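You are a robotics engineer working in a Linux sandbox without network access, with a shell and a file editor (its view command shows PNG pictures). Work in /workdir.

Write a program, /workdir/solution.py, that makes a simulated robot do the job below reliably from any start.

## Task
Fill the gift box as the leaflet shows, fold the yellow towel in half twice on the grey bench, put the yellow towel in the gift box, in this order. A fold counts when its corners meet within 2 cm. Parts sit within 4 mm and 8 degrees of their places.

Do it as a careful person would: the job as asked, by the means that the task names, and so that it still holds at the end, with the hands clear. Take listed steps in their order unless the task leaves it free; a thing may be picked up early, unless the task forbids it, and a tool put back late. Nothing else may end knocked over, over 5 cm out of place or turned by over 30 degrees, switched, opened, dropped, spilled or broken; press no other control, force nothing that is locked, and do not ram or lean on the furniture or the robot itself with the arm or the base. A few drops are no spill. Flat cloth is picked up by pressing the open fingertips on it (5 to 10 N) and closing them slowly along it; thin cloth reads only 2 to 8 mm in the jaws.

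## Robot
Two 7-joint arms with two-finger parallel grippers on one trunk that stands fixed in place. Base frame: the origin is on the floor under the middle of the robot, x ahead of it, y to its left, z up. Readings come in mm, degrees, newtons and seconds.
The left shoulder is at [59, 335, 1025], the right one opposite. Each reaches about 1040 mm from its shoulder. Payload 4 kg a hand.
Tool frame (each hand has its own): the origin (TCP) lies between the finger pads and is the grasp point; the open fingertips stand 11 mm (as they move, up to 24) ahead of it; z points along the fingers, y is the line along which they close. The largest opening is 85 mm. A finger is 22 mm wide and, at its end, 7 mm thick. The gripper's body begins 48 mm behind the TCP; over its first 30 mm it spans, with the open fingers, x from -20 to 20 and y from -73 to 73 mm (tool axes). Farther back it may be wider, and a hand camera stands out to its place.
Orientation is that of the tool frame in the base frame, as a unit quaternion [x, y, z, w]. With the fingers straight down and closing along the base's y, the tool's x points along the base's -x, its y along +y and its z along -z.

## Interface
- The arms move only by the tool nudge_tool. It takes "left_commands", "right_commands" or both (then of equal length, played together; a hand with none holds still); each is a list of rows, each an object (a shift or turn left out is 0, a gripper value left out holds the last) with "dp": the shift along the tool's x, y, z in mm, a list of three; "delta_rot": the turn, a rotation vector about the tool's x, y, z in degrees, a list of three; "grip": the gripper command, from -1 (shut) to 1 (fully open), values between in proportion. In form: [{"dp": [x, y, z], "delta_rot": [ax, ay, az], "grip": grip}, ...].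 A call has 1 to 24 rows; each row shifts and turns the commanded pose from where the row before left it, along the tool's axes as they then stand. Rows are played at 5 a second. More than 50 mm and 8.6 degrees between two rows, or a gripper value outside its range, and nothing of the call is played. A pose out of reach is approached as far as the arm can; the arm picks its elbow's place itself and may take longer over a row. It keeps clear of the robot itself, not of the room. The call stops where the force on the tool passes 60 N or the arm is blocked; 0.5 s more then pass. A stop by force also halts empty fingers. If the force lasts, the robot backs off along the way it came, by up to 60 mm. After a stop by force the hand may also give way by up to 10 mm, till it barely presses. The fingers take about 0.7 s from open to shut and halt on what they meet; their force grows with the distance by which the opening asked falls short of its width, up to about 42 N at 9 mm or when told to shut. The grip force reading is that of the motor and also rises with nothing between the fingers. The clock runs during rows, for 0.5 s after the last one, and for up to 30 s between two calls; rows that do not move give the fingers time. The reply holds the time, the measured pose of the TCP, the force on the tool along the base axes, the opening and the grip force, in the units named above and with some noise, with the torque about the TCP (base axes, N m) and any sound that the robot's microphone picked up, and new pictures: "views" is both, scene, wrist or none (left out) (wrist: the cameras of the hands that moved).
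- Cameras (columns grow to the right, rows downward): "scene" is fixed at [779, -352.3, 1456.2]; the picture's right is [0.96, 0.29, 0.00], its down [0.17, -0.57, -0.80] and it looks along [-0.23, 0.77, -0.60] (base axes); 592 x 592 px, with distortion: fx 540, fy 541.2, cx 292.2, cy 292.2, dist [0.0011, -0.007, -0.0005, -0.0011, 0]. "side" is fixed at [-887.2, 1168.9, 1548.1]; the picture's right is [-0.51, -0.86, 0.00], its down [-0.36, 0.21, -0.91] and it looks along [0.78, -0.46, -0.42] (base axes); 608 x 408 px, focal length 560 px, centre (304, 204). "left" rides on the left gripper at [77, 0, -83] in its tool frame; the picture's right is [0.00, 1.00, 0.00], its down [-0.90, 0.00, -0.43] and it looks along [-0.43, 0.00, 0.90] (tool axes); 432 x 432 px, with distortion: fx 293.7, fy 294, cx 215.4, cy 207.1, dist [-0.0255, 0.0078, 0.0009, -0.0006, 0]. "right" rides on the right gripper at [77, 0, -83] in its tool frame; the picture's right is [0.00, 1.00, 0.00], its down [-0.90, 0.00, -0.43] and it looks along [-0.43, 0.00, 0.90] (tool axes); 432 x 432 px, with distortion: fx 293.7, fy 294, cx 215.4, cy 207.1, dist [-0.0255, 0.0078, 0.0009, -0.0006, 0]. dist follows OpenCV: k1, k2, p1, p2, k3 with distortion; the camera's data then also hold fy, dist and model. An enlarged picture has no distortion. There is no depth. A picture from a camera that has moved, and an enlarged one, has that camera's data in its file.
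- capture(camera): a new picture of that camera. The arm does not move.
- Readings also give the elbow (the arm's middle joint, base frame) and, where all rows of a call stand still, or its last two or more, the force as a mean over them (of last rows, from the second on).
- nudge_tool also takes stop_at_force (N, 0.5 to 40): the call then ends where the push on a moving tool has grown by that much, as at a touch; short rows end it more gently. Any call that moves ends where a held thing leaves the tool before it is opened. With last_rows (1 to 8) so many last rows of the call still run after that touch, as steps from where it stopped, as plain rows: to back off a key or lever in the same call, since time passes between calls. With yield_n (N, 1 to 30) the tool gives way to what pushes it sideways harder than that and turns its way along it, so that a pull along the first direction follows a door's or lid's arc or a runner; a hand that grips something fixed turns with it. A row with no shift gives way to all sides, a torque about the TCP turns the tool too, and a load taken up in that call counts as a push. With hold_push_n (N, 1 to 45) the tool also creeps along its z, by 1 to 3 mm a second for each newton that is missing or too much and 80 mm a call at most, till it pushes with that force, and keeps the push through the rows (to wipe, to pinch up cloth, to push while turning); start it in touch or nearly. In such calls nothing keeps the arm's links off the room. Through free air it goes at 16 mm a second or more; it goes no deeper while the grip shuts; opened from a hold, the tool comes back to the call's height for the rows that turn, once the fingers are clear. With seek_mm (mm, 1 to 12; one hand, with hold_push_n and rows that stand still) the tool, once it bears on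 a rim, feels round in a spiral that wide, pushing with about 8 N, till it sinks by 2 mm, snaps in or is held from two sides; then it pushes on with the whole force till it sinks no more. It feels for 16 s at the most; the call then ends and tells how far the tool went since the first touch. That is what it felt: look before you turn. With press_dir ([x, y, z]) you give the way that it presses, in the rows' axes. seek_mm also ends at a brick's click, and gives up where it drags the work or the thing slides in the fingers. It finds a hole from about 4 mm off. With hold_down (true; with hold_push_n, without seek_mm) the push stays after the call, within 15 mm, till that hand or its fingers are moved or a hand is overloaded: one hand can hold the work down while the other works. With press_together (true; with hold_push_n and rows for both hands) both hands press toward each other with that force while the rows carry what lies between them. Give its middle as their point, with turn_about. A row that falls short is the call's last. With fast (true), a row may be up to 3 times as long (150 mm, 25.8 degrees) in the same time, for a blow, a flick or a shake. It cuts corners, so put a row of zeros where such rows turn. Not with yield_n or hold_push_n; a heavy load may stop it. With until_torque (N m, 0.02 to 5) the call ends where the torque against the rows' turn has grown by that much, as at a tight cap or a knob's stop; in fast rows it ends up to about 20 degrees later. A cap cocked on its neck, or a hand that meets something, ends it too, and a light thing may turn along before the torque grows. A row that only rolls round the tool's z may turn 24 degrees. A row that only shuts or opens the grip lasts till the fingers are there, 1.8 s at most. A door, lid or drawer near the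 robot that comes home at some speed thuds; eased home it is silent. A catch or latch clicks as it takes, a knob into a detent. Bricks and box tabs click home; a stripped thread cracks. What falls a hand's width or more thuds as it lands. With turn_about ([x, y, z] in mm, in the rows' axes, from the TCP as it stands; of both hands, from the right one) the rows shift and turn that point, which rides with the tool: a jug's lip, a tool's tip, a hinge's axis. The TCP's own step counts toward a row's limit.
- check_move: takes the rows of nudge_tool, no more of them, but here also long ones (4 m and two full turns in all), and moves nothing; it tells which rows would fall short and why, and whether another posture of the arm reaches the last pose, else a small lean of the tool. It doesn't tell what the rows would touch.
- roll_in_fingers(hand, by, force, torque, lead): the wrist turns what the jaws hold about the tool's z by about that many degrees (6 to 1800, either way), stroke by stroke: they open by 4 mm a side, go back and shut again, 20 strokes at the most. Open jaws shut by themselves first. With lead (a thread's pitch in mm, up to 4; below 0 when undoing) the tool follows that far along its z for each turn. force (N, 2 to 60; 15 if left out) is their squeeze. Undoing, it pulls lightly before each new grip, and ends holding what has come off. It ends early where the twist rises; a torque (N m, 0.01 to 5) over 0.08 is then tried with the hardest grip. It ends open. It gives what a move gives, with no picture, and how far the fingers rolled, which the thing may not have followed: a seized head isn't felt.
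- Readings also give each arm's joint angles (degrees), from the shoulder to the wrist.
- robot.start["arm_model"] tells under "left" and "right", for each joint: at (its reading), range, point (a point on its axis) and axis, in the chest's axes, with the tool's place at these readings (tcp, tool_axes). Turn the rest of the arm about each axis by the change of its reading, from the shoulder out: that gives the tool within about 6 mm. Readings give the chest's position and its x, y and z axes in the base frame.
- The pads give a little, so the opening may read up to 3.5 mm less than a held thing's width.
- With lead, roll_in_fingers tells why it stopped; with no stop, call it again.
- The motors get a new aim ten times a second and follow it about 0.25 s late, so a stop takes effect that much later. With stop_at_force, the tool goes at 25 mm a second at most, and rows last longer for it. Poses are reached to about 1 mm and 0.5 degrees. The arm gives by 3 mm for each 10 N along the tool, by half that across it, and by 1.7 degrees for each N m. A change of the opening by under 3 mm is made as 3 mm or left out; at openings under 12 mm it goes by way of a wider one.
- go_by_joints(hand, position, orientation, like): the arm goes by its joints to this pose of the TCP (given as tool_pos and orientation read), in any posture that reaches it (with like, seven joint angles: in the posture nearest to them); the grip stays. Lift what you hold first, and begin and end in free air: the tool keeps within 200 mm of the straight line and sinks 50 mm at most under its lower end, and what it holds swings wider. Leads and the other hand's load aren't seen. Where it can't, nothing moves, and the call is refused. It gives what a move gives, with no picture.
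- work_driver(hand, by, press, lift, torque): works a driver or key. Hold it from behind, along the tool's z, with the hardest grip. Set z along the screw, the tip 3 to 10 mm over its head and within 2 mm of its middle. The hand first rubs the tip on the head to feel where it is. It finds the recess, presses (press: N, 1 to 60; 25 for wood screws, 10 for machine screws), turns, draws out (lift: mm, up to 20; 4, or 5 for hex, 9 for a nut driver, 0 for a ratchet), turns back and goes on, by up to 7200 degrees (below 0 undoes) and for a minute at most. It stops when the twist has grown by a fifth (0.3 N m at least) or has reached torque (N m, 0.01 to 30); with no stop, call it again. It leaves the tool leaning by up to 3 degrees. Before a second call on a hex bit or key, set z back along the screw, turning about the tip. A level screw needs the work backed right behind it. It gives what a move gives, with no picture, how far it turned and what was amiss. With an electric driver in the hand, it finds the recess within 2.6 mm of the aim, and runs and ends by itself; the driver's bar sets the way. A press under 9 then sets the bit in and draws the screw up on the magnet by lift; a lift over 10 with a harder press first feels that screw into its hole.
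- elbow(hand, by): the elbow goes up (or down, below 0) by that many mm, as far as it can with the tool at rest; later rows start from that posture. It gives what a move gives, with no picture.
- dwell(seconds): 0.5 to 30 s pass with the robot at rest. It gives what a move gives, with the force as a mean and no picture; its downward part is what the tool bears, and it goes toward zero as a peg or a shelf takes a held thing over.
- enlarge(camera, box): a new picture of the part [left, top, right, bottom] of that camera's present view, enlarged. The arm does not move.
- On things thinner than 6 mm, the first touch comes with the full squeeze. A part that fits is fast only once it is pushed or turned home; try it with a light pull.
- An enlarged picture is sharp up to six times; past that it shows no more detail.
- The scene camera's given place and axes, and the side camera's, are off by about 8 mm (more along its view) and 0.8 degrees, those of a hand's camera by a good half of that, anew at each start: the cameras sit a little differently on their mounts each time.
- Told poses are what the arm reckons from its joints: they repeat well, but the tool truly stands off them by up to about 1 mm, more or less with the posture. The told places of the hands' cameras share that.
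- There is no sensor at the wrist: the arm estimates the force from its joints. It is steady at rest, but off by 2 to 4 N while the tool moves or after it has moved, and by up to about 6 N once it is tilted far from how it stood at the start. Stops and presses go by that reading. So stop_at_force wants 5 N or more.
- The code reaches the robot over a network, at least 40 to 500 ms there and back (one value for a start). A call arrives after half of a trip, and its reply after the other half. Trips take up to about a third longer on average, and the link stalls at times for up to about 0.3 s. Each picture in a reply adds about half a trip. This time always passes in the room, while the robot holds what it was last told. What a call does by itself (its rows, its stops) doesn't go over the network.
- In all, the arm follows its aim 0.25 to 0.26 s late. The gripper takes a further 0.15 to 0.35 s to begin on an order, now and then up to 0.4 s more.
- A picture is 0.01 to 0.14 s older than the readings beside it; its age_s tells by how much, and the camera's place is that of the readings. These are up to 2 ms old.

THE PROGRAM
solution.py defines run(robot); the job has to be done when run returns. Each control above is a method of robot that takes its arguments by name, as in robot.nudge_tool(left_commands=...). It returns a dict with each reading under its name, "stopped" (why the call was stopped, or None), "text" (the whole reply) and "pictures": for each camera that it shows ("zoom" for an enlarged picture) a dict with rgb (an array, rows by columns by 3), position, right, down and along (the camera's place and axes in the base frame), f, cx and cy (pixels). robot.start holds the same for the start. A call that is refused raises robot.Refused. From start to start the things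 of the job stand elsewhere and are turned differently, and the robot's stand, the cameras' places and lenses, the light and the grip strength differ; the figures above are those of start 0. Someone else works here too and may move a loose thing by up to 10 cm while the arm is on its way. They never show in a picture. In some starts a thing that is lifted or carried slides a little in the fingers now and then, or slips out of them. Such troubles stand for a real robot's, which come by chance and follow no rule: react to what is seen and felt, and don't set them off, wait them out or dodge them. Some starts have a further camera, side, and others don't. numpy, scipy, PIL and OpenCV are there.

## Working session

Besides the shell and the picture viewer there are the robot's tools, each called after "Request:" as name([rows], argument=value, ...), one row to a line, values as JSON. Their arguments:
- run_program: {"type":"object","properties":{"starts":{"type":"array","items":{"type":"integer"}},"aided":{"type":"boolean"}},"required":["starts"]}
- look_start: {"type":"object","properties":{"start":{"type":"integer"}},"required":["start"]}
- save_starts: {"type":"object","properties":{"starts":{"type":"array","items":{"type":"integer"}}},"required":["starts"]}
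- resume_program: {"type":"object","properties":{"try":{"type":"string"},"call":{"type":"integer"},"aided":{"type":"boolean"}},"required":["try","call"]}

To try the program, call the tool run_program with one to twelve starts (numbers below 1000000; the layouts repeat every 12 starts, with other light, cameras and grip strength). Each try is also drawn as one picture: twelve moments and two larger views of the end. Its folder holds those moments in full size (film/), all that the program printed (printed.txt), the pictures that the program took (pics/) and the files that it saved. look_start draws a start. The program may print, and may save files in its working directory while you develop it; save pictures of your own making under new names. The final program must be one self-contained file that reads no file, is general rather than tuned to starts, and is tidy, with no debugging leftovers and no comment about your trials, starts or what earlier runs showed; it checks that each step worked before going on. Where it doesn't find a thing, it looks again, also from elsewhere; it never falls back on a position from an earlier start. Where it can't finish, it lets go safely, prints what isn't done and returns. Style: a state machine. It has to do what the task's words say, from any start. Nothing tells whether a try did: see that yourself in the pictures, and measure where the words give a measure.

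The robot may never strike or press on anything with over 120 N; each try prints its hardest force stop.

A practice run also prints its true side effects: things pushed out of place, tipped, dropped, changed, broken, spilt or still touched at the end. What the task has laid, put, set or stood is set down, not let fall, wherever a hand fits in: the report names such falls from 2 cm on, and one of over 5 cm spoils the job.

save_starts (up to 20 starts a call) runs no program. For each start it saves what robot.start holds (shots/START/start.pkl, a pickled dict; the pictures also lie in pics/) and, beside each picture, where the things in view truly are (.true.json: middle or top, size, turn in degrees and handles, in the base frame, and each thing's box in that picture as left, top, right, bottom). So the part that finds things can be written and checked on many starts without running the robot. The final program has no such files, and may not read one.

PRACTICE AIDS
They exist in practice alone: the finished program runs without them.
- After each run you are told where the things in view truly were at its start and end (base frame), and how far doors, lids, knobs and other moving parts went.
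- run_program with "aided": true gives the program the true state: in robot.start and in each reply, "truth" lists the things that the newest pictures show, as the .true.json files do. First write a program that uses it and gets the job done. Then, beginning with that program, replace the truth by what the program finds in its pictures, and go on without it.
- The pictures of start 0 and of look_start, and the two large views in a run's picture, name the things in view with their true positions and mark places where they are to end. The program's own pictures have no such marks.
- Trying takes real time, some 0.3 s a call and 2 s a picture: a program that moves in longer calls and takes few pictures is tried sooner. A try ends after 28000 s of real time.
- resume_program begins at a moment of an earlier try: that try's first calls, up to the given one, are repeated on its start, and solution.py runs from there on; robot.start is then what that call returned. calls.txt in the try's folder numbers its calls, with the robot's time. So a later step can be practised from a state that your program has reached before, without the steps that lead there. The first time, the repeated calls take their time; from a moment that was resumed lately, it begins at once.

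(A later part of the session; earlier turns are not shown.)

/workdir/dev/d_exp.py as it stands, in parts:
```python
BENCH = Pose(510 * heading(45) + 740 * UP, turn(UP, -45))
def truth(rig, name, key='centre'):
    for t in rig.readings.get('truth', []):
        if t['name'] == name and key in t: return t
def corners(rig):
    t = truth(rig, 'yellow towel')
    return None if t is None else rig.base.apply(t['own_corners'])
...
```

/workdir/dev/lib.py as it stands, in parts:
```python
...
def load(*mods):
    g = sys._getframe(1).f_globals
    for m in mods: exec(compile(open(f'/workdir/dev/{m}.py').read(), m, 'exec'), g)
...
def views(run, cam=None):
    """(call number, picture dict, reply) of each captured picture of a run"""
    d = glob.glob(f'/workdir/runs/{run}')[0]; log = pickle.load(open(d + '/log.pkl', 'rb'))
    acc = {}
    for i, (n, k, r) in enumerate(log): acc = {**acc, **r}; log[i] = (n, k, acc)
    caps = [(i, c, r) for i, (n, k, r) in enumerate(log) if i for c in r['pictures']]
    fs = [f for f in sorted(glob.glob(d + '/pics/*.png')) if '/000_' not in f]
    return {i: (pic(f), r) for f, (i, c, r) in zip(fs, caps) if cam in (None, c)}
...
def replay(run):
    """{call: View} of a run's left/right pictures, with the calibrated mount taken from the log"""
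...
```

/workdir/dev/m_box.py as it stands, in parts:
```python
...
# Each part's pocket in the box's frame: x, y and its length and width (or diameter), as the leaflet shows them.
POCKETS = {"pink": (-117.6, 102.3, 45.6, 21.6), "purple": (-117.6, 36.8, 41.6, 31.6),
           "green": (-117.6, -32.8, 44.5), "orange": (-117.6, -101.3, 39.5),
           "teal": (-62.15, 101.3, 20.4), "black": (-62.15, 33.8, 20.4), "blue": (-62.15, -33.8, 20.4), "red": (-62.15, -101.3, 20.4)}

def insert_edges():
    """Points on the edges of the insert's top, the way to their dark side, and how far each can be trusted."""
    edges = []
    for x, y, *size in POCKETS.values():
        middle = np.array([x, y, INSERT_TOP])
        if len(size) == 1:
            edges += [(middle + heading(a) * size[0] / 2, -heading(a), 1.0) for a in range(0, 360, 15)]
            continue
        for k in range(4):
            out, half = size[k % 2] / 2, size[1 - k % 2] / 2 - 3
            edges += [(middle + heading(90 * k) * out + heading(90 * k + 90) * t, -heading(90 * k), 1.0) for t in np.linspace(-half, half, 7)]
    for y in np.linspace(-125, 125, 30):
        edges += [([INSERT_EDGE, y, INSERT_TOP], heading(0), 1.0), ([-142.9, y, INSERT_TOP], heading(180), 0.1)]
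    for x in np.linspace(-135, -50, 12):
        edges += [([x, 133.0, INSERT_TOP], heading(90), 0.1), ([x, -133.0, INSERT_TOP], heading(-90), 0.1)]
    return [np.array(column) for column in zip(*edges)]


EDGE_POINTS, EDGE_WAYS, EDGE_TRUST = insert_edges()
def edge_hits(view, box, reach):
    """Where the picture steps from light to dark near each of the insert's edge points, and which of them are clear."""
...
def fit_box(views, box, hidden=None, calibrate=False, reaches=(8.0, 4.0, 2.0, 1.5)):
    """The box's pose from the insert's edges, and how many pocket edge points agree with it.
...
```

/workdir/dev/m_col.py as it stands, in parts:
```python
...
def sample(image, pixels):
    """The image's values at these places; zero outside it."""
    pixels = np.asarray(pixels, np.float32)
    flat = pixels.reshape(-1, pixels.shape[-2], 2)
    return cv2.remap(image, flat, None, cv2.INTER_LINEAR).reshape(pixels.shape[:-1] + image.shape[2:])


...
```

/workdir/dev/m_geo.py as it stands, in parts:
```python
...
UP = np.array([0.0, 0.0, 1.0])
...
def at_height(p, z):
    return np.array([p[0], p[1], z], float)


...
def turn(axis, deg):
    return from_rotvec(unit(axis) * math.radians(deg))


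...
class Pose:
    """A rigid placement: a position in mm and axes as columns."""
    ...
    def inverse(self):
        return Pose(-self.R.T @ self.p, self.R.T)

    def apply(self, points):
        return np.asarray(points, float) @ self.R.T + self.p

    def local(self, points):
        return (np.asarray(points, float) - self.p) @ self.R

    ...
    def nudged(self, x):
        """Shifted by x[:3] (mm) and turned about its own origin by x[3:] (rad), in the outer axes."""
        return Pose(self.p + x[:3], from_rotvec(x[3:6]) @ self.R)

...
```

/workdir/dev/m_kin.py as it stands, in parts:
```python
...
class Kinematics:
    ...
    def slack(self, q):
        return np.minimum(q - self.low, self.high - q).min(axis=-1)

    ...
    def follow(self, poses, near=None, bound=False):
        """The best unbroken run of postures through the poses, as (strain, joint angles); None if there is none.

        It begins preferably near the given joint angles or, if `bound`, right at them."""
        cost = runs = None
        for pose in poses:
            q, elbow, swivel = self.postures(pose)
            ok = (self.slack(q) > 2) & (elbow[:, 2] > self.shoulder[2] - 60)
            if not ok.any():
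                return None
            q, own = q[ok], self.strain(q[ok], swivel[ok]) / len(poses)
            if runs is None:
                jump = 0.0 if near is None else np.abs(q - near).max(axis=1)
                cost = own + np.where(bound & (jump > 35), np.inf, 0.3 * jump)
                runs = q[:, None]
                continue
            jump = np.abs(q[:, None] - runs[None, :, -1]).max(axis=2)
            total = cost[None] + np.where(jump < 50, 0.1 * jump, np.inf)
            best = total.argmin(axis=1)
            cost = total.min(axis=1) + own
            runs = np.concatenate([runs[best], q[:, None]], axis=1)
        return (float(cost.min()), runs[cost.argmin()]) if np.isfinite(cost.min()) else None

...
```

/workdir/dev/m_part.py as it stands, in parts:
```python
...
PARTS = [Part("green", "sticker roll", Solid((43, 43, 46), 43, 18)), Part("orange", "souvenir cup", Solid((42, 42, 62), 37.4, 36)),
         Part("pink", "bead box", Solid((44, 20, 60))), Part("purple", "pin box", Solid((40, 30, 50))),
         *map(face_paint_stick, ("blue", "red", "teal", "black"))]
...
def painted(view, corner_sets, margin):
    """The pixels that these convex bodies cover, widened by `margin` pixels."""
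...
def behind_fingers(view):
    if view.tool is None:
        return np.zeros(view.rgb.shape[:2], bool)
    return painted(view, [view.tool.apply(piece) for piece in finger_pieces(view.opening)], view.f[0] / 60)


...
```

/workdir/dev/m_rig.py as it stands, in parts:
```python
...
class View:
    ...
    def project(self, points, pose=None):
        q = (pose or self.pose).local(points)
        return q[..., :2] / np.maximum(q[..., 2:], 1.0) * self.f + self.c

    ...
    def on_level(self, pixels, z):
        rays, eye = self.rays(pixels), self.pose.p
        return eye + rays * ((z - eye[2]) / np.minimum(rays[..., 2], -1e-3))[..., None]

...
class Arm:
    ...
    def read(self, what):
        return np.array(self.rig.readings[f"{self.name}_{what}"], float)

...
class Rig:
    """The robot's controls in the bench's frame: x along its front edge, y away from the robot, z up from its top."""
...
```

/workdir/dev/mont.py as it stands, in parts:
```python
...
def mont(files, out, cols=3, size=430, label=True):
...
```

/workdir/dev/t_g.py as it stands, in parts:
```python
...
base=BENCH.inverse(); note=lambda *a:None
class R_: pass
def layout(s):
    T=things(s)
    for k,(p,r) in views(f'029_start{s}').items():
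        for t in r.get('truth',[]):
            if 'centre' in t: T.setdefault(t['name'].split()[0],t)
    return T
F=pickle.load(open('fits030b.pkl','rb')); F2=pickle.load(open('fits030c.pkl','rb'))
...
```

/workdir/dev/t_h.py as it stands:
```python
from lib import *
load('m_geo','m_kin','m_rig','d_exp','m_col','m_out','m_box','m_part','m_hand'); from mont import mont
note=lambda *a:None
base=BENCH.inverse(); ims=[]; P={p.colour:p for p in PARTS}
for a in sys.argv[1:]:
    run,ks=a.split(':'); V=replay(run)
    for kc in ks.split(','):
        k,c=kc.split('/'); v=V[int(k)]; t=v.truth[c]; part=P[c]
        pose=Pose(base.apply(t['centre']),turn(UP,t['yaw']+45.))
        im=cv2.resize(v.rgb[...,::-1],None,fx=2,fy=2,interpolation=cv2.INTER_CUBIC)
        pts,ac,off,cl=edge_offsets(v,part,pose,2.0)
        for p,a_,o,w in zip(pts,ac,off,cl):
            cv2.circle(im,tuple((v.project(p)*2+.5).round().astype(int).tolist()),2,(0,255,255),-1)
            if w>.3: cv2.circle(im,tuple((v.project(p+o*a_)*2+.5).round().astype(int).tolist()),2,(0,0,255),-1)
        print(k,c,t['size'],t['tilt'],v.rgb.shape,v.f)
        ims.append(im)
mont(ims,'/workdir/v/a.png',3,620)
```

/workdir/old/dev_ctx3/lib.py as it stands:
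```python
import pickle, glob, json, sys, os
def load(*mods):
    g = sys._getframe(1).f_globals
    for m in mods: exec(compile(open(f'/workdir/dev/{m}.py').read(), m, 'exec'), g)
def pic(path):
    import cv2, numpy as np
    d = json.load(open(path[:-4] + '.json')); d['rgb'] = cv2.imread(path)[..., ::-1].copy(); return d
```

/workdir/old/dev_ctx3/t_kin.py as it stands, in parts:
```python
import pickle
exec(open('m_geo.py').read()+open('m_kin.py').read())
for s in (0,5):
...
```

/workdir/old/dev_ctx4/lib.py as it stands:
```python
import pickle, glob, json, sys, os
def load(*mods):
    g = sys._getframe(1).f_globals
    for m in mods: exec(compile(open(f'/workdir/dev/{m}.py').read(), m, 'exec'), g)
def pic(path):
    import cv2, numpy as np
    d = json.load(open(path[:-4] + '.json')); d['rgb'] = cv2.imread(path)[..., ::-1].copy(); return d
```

View /workdir/v/a.png

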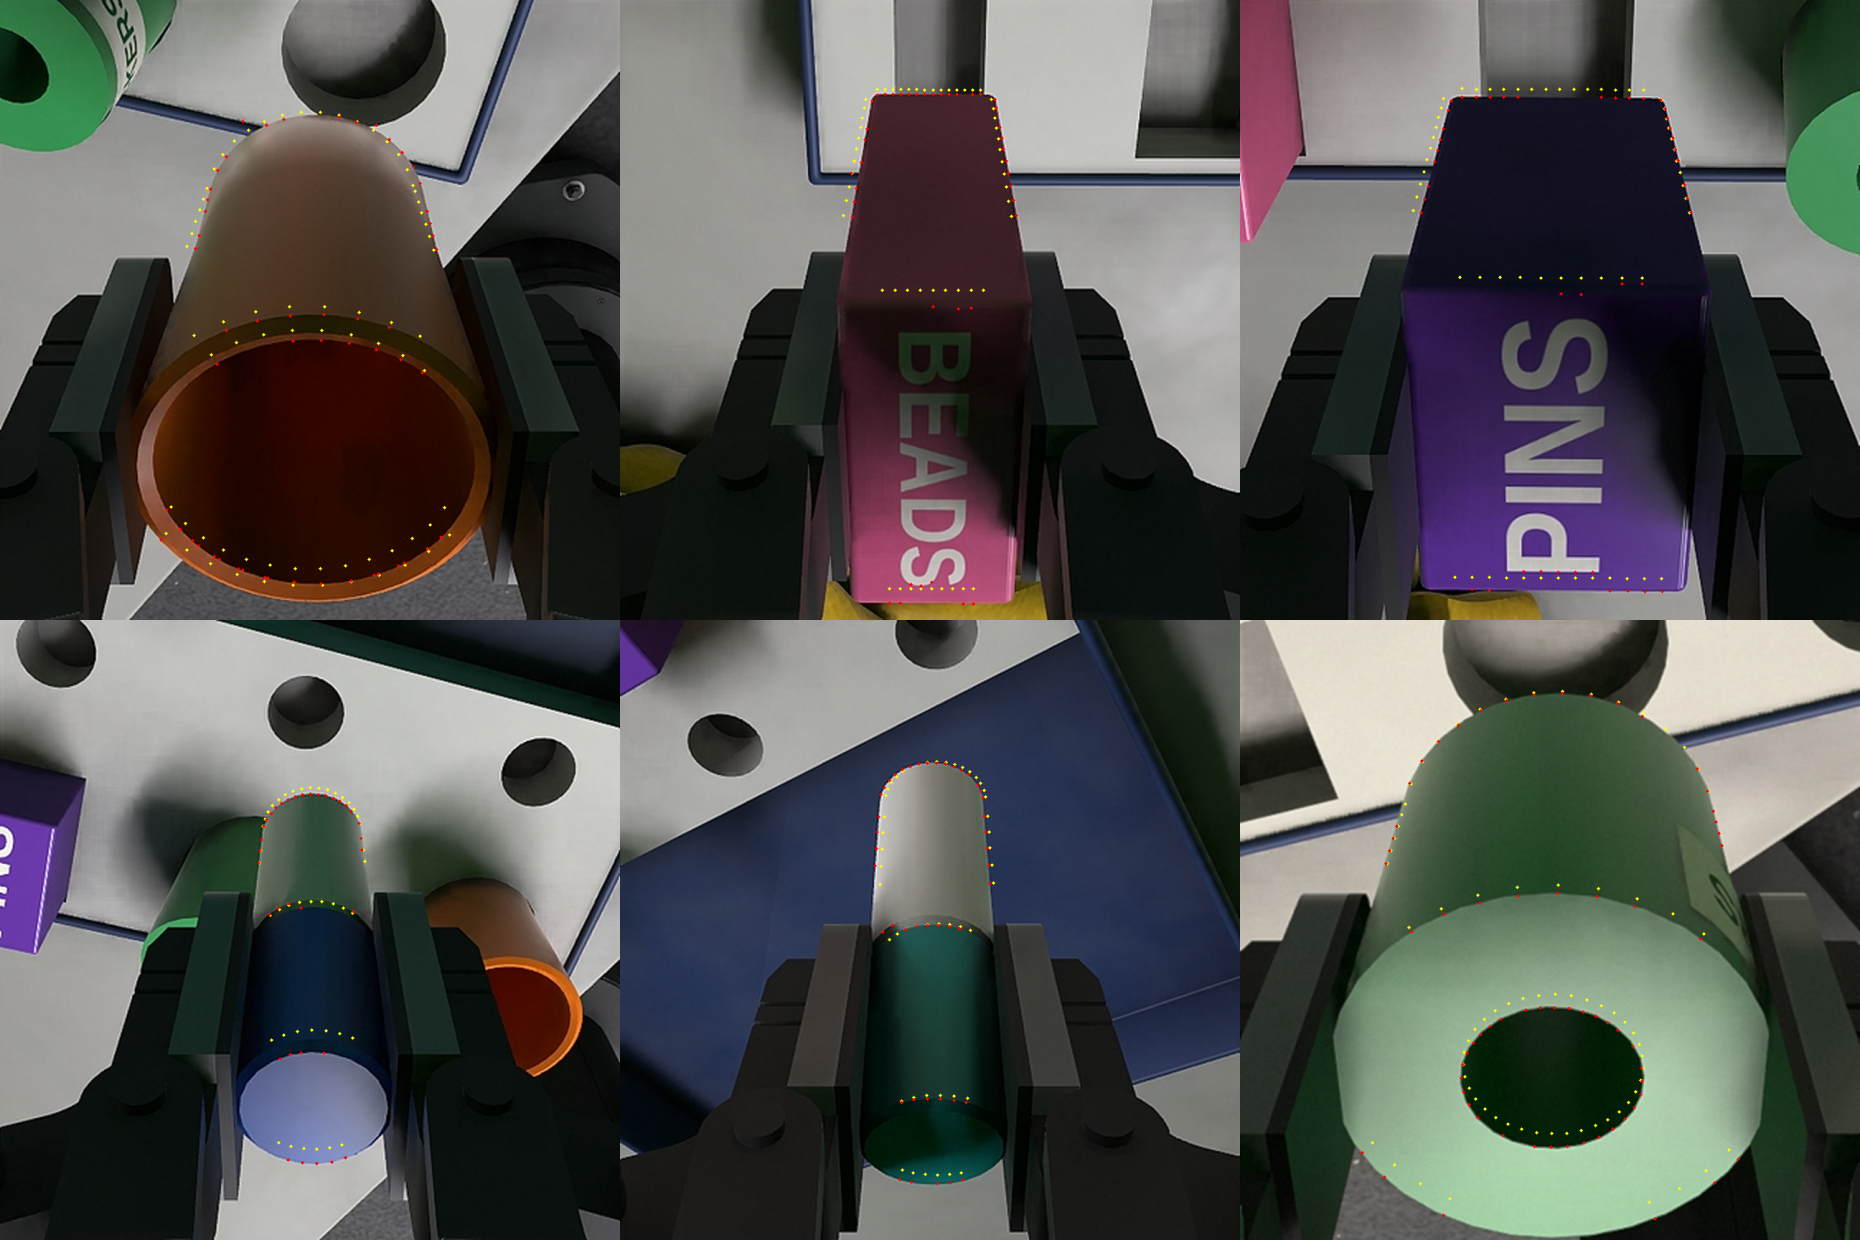

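```bash
cd /workdir/dev; grep -h CALIB ../runs/031_*/log.txt; python3 -c "
import pickle,numpy as np
M=pickle.load(open('mounts030.pkl','rb')); A=np.array([np.r_[m[:3],np.degrees(m[3:6])] for m in (M.values() if isinstance(M,dict) else M)]); print(A.round(2)); print(A.mean(0).round(2),A.std(0).round(2))"; cat t_c3.py | head -40; cat ../start0/pics/000_left.json
```

```text
[19 29.5] CALIB [192, 162, 216, 181, 189] [338.9, 195.7, -0.2] 78.1 [-0.4, 1.0, 2.5] [2.4, 0.5, -0.3]
[19 31.6] CALIB [228, 216, 230, 177, 228] [333.4, 183.0, -0.3] 174.2 [-1.7, -2.4, -7.6] [-2.3, 2.0, 3.6]
[19 31.4] CALIB [191, 199, 229, 172, 221] [378.5, 196.6, -0.1] 65.8 [2.6, -0.1, 1.5] [1.1, 2.4, -1.8]
[19 31.0] CALIB [206, 188, 222, 165, 213] [375.5, 206.4, 0.3] -171.2 [0.3, 1.4, 0.2] [-0.5, -2.5, -5.4]
[19 36.6] CALIB [226, 228, 230, 162, 230] [404.9, 200.8, 0.1] 20.0 [-0.2, 4.6, -0.4] [-5.7, 1.2, -0.0]
[19 34.9] CALIB [223, 197, 227, 195, 221] [378.0, 201.6, -0.8] 151.1 [-1.0, 2.0, 1.3] [0.2, 3.7, -7.4]
[[ -0.48   0.89   2.73   0.22   0.07  -0.11]
 [ -1.76  -3.01  -7.13  -0.26   0.18   0.57]
 [ -1.4    5.14 -10.79   0.17   0.11   0.04]
 [  0.31   4.38  -0.82  -0.62  -0.04   0.42]
 [  4.65  -0.95   0.2   -0.3   -0.73   1.46]
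 [ -1.09   2.8    1.38   0.15   0.29  -0.4 ]]
[ 0.04  1.54 -2.4  -0.11 -0.02  0.33] [2.16 2.88 4.87 0.31 0.33 0.6 ]
from lib import *
load('m_geo','m_kin','m_rig','d_exp','m_out','m_box'); from mont import mont
base=BENCH.inverse(); M=pickle.load(open('mounts029.pkl','rb')); rows=[]
for n in ('green','teal','black','blue'):
  row=[]
  for s in (0,6,8):
    V=views(f'029_start{s}'); ks=sorted(V); T=things(s)
    for k in ks[:4]:
        v=wrist(V,k,M[s]); b=balanced(v); c=base.apply(T[n]['centre']); px=v.project(c); k_=128/(100*v.pixels_per_mm(c))
        row.append(np.clip(cv2.warpAffine(b,np.array([[k_,0,64-k_*px[0]],[0,k_,64-k_*px[1]]]),(128,128),flags=cv2.INTER_CUBIC),0,255).astype(np.uint8)[...,::-1])
  rows.append(np.hstack(row))
cv2.imwrite('/workdir/v/a.png',np.vstack(rows))
{"position": [292.1, 553.1, 1160.3], "right": [0.0006, 1.0, 0.0014], "down": [0.9024, -0.0012, 0.4309], "along": [0.4309, 0.001, -0.9024], "f": 293.7, "cx": 215.4, "cy": 207.1, "fy": 294.0, "dist": [-0.0255, 0.0078, 0.0009, -0.0006, 0], "model": "radial", "age_s": 0.046}
```

```bash
cd /workdir/dev; ./cl 031_start2 133 153 F; ./cl 031_start6 77 84 F; ./cl 031_start0 95 101 F; ./cl 031_start5 66 72; grep -h '  ! ' ../runs/031_*/log.txt | sed 's/^\[[^]]*\]//' | sort | uniq -c | sort -rn | cut -c1-260 | head
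```

```text
133 172.7 dwell   [335, 182]
134 0.0 captu   [335, 182]
135 0.0 enlar   [335, 182]
136 174.3 nudge L[-293,253,103] ln30 w64.4 J[-57,59,-18,59,24,94,13] F[-1, -1, 0]   [335, 182]
137 176.5 nudge L[-293,254,63] ln30 w64.4 J[-57,62,-17,60,24,90,12] F[-1, -2, 1]   [335, 182]
138 177.9 nudge L[-293,254,64] ln30 w40.5 J[-57,62,-17,60,24,90,12] F[-1, -2, 0]   [335, 182]
139 179.7 nudge L[-292,254,159] ln30 w40.5 J[-57,56,-18,55,23,101,14] F[0, -2, -1]   [335, 182]
140 180.7 nudge L[-286,271,230] ln30 w40.5 J[-54,56,-17,41,23,114,18] F[-1, -1, -1]   [335, 182]
141 187.9 go_by L[450,246,230] ln30 w40.0 J[15,59,-2,31,22,67,135] F[1, -1, -2]   [335, 182]
142 188.9 nudge L[457,263,160] ln30 w40.0 J[14,64,-2,34,23,60,134] F[2, 0, 0]   [335, 182]
143 189.9 dwell   [335, 182]
144 0.0 captu   [335, 182]
145 0.0 enlar   [335, 182]
146 192.1 nudge L[457,261,100] ln30 w40.0 J[14,67,-1,39,24,53,131] F[1, -1, 0]   [335, 182]
147 193.2 dwell   [335, 182]
148 0.0 captu   [335, 182]
149 0.0 enlar   [335, 182]
150 194.4 nudge L[458,261,94] ln30 w40.0 J[14,67,-1,38,24,53,130] F[1, -1, 1]   [335, 182]
151 196.6 nudge L[457,262,62] ln30 w40.0 J[14,69,0,41,25,48,128] F[2, 0, 2]   [334, 182]
152 197.8 nudge L[457,262,62] ln30 w50.0 J[14,69,0,41,25,48,128] F[1, 0, 1]   [334, 182]
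153 199.5 nudge L[457,263,152] ln30 w50.0 J[14,64,0,35,22,58,134] F[0, 0, 0]   [334, 182]
77 0.0 captu   [405, 201]
78 0.0 enlar   [405, 201]
79 123.9 nudge L[303,131,89] ln30 w42.8 J[-12,47,-14,89,-30,33,-98] F[0, -1, 2]   [405, 201]
80 125.5 nudge L[303,132,85] ln30 w42.8 J[-12,47,-14,89,-30,32,-97] F[0, -2, 3]  stopped in row 4 (left hand): the force on the tool changed by as much as was asked; the c [405, 201]
81 139.2 nudge L[306,126,74] ln30 w42.8 J[-12,47,-14,92,-32,28,-96] F[1, 1, 3]  stopped in row 2 (left hand): it sank and bears again, or is held from two sides; the comm [416, 197]
82 140.6 nudge L[306,126,74] ln30 w51.8 J[-11,47,-14,92,-32,28,-96] F[0, 0, 2]   [416, 197]
83 142.6 nudge L[305,126,164] ln30 w51.8 J[-9,38,-9,88,-30,40,-103] F[0, 1, 1]   [416, 197]
84 146.7 nudge L[-310,279,154] ln0 w64.1 J[-64,38,-10,82,7,61,-3] F[2, 0, 1]   [416, 197]
95 0.0 captu   [340, 194]
96 0.0 enlar   [340, 194]
97 122.0 nudge L[411,61,89] ln0 w40.9 J[10,64,-28,44,26,76,-18] F[-1, -1, 0]   [340, 194]
98 123.5 nudge L[413,60,82] ln1 w40.9 J[10,65,-28,43,26,76,-18] F[2, 0, 1]  stopped in row 5 (left hand): the force on the tool changed by as much as was asked; the c [340, 194]
99 132.1 nudge L[415,55,66] ln2 w40.3 J[12,66,-26,44,26,75,-19] F[-1, 1, 1]  stopped in row 2 (left hand): it sank and bears again, or is held from two sides; the comm [342, 189]
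100 133.2 nudge L[415,55,66] ln2 w50.4 J[12,66,-26,44,26,75,-19] F[-1, 1, 1]   [342, 189]
101 134.8 nudge L[416,54,155] ln2 w50.4 J[13,62,-26,36,24,86,-17] F[1, 1, 0]   [342, 189]
66 0.0 enlar   [377, 208]
67 95.2 nudge L[-342,182,87] ln30 w65.2 J[-69,49,16,83,150,-78,-22]   [377, 208]
68 97.0 nudge L[-341,183,59] ln30 w65.2 J[-69,52,16,84,149,-75,-20]   [377, 208]
69 99.0 nudge L[-341,183,59] ln30 w42.9 J[-69,52,16,84,149,-74,-20]   [377, 208]
70 100.9 nudge L[-341,183,155] ln30 w42.9 J[-68,43,17,80,152,-85,-25]   [377, 208]
71 102.1 nudge L[-360,189,231] ln30 w42.9 J[-70,40,17,71,153,-97,-29]   [377, 208]
      1    ! ['the left tool went since the first touch: [-2.2, -5.6, -10.7]']
      1    ! ['the left tool went since the first touch: [-2.1, -5.6, -15.6]']
      1    ! ['the left tool went since the first touch: [-0.4, -0.7, -19.1]']
```

```bash
cd /workdir/dev; python3 - <<'E'
import re
s=open('m_kin.py').read()
s=s.replace("ok = (self.slack(q) > 2) & (elbow[:, 2] > self.shoulder[2] - 60)","ok = (self.slack(q) > 2) & (elbow[:, 2] > self.shoulder[2] - 60) & (np.abs(q[:, 4]) < 120)")
open('m_kin.py','w').write(s)
E
(time python3 t_g.py 0 1 2 3 4 5) 2>&1 > /tmp/g1.txt & (time python3 t_g.py 6 7 8 9 10 11) > /tmp/g2.txt 2>&1; wait; cat /tmp/g1.txt /tmp/g2.txt; ls ../runs/030_start7/pics | head -30
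```

```text
real	2m7.350s
user	1m44.373s
sys	0m0.678s
1451
0 purL NONE ASIDE 4.7 t90,32,c20 g12/10[-124.  170.   30.] 3s | redL 6.6 t-60,20,c12 g5/7 ASIDE 5.1 t75,25,c21 g5/6[-138.  290.   61.] 14s
1 oraL NONE ASIDE 5.2 t75,42,c21 g8/6[-394.  282.   36.] 5s
2 gre 3.6 t-30,20,c17 g12/7 10s | purl 2.6 t15,25,c22 g12/6 2s | redL 5.2 t75,25,c21 g5/12 3s
3 
4 purL 3.8 t45,25,c20 g7/6 2s | teaL 5.2 t75,25,c21 g5/10 5s
5 gre 3.8 t30,20,c17 g12/7 13s | oraL 3.4 t60,32,c23 g12/6 1s | pur 4.7 t-45,25,c20 g5/6 5s
1451
6 grel 3.6 t-30,20,c17 g12/7 11s | purl 1.6 t0,25,c23 g12/6 0s
7 pinL NONE ASIDE NONE 12s
8 grel 2.3 t0,20,c18 g12/7 6s | pinL NONE ASIDE 5.5 t75,32,c21 g8/12[ 44. 274.  44.] 7s | purL NONE ASIDE 4.9 t75,25,c21 g12/11[-185.  102.   41.] 5s
9 gre 3.6 t-30,20,c17 g7/7 9s | oraL 2.7 t45,32,c29 g9/9 1s | pinL 5.3 t75,25,c21 g8/12 1s | purL 3.7 t45,25,c20 g6/6 1s
10 gre 3.1 t-15,20,c17 g12/7 7s | oraL 3.0 t45,32,c29 g9/9 1s | purl 1.7 t0,25,c23 g12/6 0s
11 oraL 4.3 t75,32,c21 g12/8 1s | pur 2.6 t-15,25,c22 g9/6 2s | bluL 5.2 t75,25,c21 g5/8 5s

real	2m5.203s
user	1m42.866s
sys	0m0.548sls: cannot access '../runs/030_start7/pics': No such file or directory
```

```bash
cd /workdir/dev; cat > t_g2.py <<'E'
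exec(open('t_g.py').read().split("if __name__")[0])
s=7
r=R_(); r.start=pickle.load(open(f'/workdir/shots/{s}/start.pkl','rb')); rig=Rig(r,BENCH); T=layout(s)
for k in ['pink','purple','green','orange','blue','red','teal','black','keepsake','gift','yellow']: t=T[k]; print(k,base.apply(t['centre']).round(),t.get('yaw',0)+45,t.get('tilt'),t.get('size'))
print((F[s,'pink'] if (s,'pink') in F else F2[f'o{s}','pink'])[1].round(2), rig.left.kin.shoulder)
V=views('029_start7'); mont([V[k][0]['rgb'][...,::-1] for k in sorted(V)[:4]],'/workdir/v/a.png',4,432)
E
python3 t_g2.py
```

```text
pink [-357.  223.   22.] -15.0 90 [44.0, 20.0, 60.0]
purple [-233.   63.   34.] 77.0 0 [40.0, 30.0, 50.0]
green [-299.  157.   32.] 169.0 0 [43.0, 43.0, 46.0]
orange [-239.  299.   40.] 64.0 0 [42.0, 41.0, 62.0]
blue [-178.  186.   44.] 144.0 0 [19.0, 19.0, 70.0]
red [-249.  223.   44.] 195.0 0 [19.0, 19.0, 70.0]
teal [-338.  279.   35.] 93.0 0 [19.0, 19.0, 70.0]
black [-185.  322.   44.] 101.0 0 [19.0, 19.0, 70.0]
keepsake [-238.  189.   11.] 4.0 0 [130.0, 270.0, 23.0]
gift [425. 198.  18.] 66.0 0 [290.0, 270.0, 36.0]
yellow [100. 201.  30.] 45 None None
[[-0.02 -0.13  0.99]
 [ 0.02  0.99  0.13]
 [-1.    0.02 -0.02]] [-190.9895416  -234.44048737  284.7       ]
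```

```bash
cd /workdir/dev; cat > t_s.py <<'E'
from lib import *
import re
load('m_geo','m_kin','m_rig','d_exp','m_col','m_out','m_box','m_part','m_hand')
note=lambda *a:None
base=BENCH.inverse(); E0=EDGE_POINTS.copy()
for s,ks in ((0,(71,75)),(2,(72,76)),(3,(73,77)),(6,(73,77))):
    V=replay(f'031_start{s}'); cal=[V[k] for k in sorted(V) if k<=19][-5:]; near=[V[k] for k in ks]
    t=V[ks[0]].truth['gift']; box=Pose(at_height(base.apply(t['centre']),0),turn(UP,t['yaw']+45.))
    m=cal[0].mount; m0=m.copy(); out=[]
    def hid(v,pts):
        g=v.truth['green']; mask=behind_fingers(v)
        if v in near: mask=mask|painted(v,[base.apply(g['centre'])+PARTS[0].solid.corners()],12)
        return sample(mask.astype(np.float32),v.project(pts)[None])[0]>.1
    for sc in (1.005,1.0,.995,.99):
        EDGE_POINTS[:,:2]=E0[:,:2]*sc; m[:]=m0
        b,a=fit_box(cal,box,hid,True,(6.,3.,1.5,1.)); z1=m[2]
        b,a=fit_box(cal+near*2,b,hid,True,(3.,1.5,1.))
        res=[]
        for v in cal+near:
            px,cl=edge_hits(v,b,1.); cl&=~hid(v,b.apply(EDGE_POINTS))&(EDGE_TRUST==1)
            r=((b.local(v.on_level(px[cl],b.p[2]+34))-EDGE_POINTS[cl])*EDGE_WAYS[cl]).sum(1); res.append(np.median(np.abs(r)))
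        out.append(f'{sc}: z {z1:.1f}->{m[2]:.1f} bz {b.p[2]:.1f} res {np.mean(res[:5]):.3f} {np.mean(res[5:]):.3f}')
    print(s,' | '.join(out))
E
python3 t_s.py
```

```text
0 1.005: z 0.7->2.9 bz -0.2 res 0.364 0.230 | 1.0: z 2.5->4.0 bz -0.2 res 0.328 0.122 | 0.995: z 4.4->4.9 bz -0.2 res 0.307 0.085 | 0.99: z 6.2->5.9 bz -0.3 res 0.322 0.067
2 1.005: z -9.5->-8.6 bz -0.3 res 0.184 0.726 | 1.0: z -7.6->-5.9 bz -0.5 res 0.235 0.207 | 0.995: z -5.7->-4.8 bz -0.4 res 0.176 0.108 | 0.99: z -3.8->-3.9 bz -0.4 res 0.154 0.093
3 1.005: z -0.3->2.0 bz -0.1 res 0.287 0.273 | 1.0: z 1.6->3.0 bz -0.0 res 0.231 0.183 | 0.995: z 3.5->4.1 bz -0.1 res 0.194 0.094 | 0.99: z 5.4->5.1 bz -0.1 res 0.188 0.073
6 1.005: z -2.3->-1.6 bz 0.1 res 0.176 0.663 | 1.0: z -0.4->0.7 bz 0.0 res 0.191 0.221 | 0.995: z 1.5->2.0 bz 0.1 res 0.159 0.146 | 0.99: z 3.4->3.1 bz 0.1 res 0.155 0.165
```

```bash
cd /workdir/dev; cat > t_s2.py <<'E'
from lib import *
load('m_geo','m_kin','m_rig','d_exp','m_col','m_out','m_box','m_part','m_hand')
note=lambda *a:None
base=BENCH.inverse()
names=list(POCKETS); x0=np.array([v for n in names for v in POCKETS[n]]+[INSERT_EDGE]); idx=np.cumsum([0]+[len(POCKETS[n]) for n in names])
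def setl(x):
    global INSERT_EDGE
    for i,n in enumerate(names): POCKETS[n]=tuple(x[idx[i]:idx[i+1]])
    INSERT_EDGE=x[-1]; return insert_edges()[0]
for i,n in enumerate(names): x0[idx[i]]=-92+(x0[idx[i]]+92)*.991; x0[idx[i]+1:idx[i+1]]*=.991
x0[-1]=-92+(x0[-1]+92)*.991
EDGE_POINTS[:]=setl(x0); D=[]
JE=np.stack([setl(x0+np.eye(len(x0))[i])-EDGE_POINTS for i in range(len(x0))],-1); setl(x0)
for s,ks in ((0,(71,75)),(2,(72,76)),(3,(73,77)),(6,(73,77)),(5,()),(9,())):
    V=replay(f'031_start{s}'); cal=[V[k] for k in sorted(V) if k<=19][-5:]; near=[V[k] for k in ks]
    t=cal[-1].truth['gift']; box=Pose(at_height(base.apply(t['centre']),0),turn(UP,t['yaw']+45.))
    def hid(v,pts):
        mask=behind_fingers(v)
        if v in near: mask=mask|painted(v,[base.apply(v.truth['green']['centre'])+PARTS[0].solid.corners()],12)
        return sample(mask.astype(np.float32),v.project(pts)[None])[0]>.1
    b,a=fit_box(cal+near,box,hid,True,(6.,3.,1.5,1.)); H=[]
    for v in cal+near:
        px,cl=edge_hits(v,b,1.); cl&=~hid(v,b.apply(EDGE_POINTS))&(EDGE_TRUST==1); H.append((v,px[cl],cl,2. if v in near else 1.))
    D.append((b,cal[0].mount,H,box))
sp=np.array([4,4,4,.008,.008,.008]); n=len(x0)
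def res(x):
    E=EDGE_POINTS+JE@x[:n]; out=[.05*x[:n]]
    for j,(b,m,H,tb) in enumerate(D):
        y=x[n+10*j:n+10*j+10]; m[:]=y[4:]*sp; B=b.nudged(np.array([y[0],y[1],y[3],0,0,y[2]/100]))
        out+=[w*((B.local(v.on_level(px,B.p[2]+34))-E[cl])*EDGE_WAYS[cl]).sum(1) for v,px,cl,w in H]+[.2*y[4:],.1*(B.p-tb.p)[:2]]
    return np.concatenate(out)
x=optimize.least_squares(res,np.r_[np.zeros(n),np.concatenate([np.r_[np.zeros(4),m/sp] for b,m,H,tb in D])],loss='cauchy',f_scale=.25,ftol=1e-5,max_nfev=25).x
setl(x0+x[:n]); print({k:np.round(v,2).tolist() for k,v in POCKETS.items()},INSERT_EDGE)
for j,(b,m,H,tb) in enumerate(D):
    y=x[n+10*j:n+10*j+10]; B=b.nudged(np.array([y[0],y[1],y[3],0,0,y[2]/100])); print(tb.local(B.p).round(1),m[:3].round(1))
E
time python3 t_s2.py
```

```text
{'pink': [-116.98, 102.16, 44.94, 21.15], 'purple': [-117.05, 37.18, 41.24, 31.27], 'green': [-116.99, -31.8, 44.01], 'orange': [-117.0, -99.76, 39.04], 'teal': [-62.13, 101.13, 19.81], 'black': [-62.08, 34.16, 20.0], 'blue': [-62.1, -32.82, 19.96], 'red': [-62.08, -99.79, 20.0]} -43.81949390654892
[ 1.4  1.8 -0.2] [-2.3 -0.1  5.5]
[-0.  -0.6 -0.4] [-1.8 -3.3 -4.3]
[ 0.2  0.1 -0.1] [ 2.2 -0.8  4.8]
[-0.6 -0.4  0.1] [-0.   4.5  2.9]
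[1.3 0.3 0.3] [0.4 0.9 3.4]
[-1.   0.8 -0.8] [-1.7  1.9  4.7]
real	0m35.156s
user	0m31.087s
sys	0m1.644s
```

```bash
cd /workdir/dev; python3 - <<'E'
s=open('m_box.py').read()
a=s.index('POCKETS = {'); b=s.index('def insert_edges')
s=s[:a]+'''POCKETS = {"pink": (-117.0, 101.5, 45.0, 21.1), "purple": (-117.0, 36.5, 41.2, 31.2),
           "green": (-117.0, -32.5, 44.0), "orange": (-117.0, -100.5, 39.0),
           "teal": (-62.1, 100.5, 20.0), "black": (-62.1, 33.5, 20.0), "blue": (-62.1, -33.5, 20.0), "red": (-62.1, -100.5, 20.0)}


'''+s[b:]
s=s.replace('-142.9, y','-142.3, y').replace('[x, 133.0,','[x, 132.0,').replace('[x, -133.0,','[x, -132.0,')
open('m_box.py','w').write(s)
s=open('lib.py').read()
s+='''
def recal(V):
    """recalibrates the mount of a replay with the present box model"""
    g = sys._getframe(1).f_globals; base = g['BENCH'].inverse(); cal = [V[k] for k in sorted(V) if k <= 19][-5:]; t = cal[-1].truth['gift']
    return g['fit_box'](cal, g['Pose'](g['at_height'](base.apply(t['centre']), 0), g['turn'](g['UP'], t['yaw'] + 45.)), None, True, (6., 3., 1.5, 1.))[0]
'''
open('lib.py','w').write(s)
E
sed -i "s/V=replay(run)/V=replay(run); recal(V)/" t_h.py; python3 t_h.py 031_start6:144/orange,164/pink,184/purple,204/blue,244/teal 031_start3:74/green >/dev/null
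```

```text
(no output)
```

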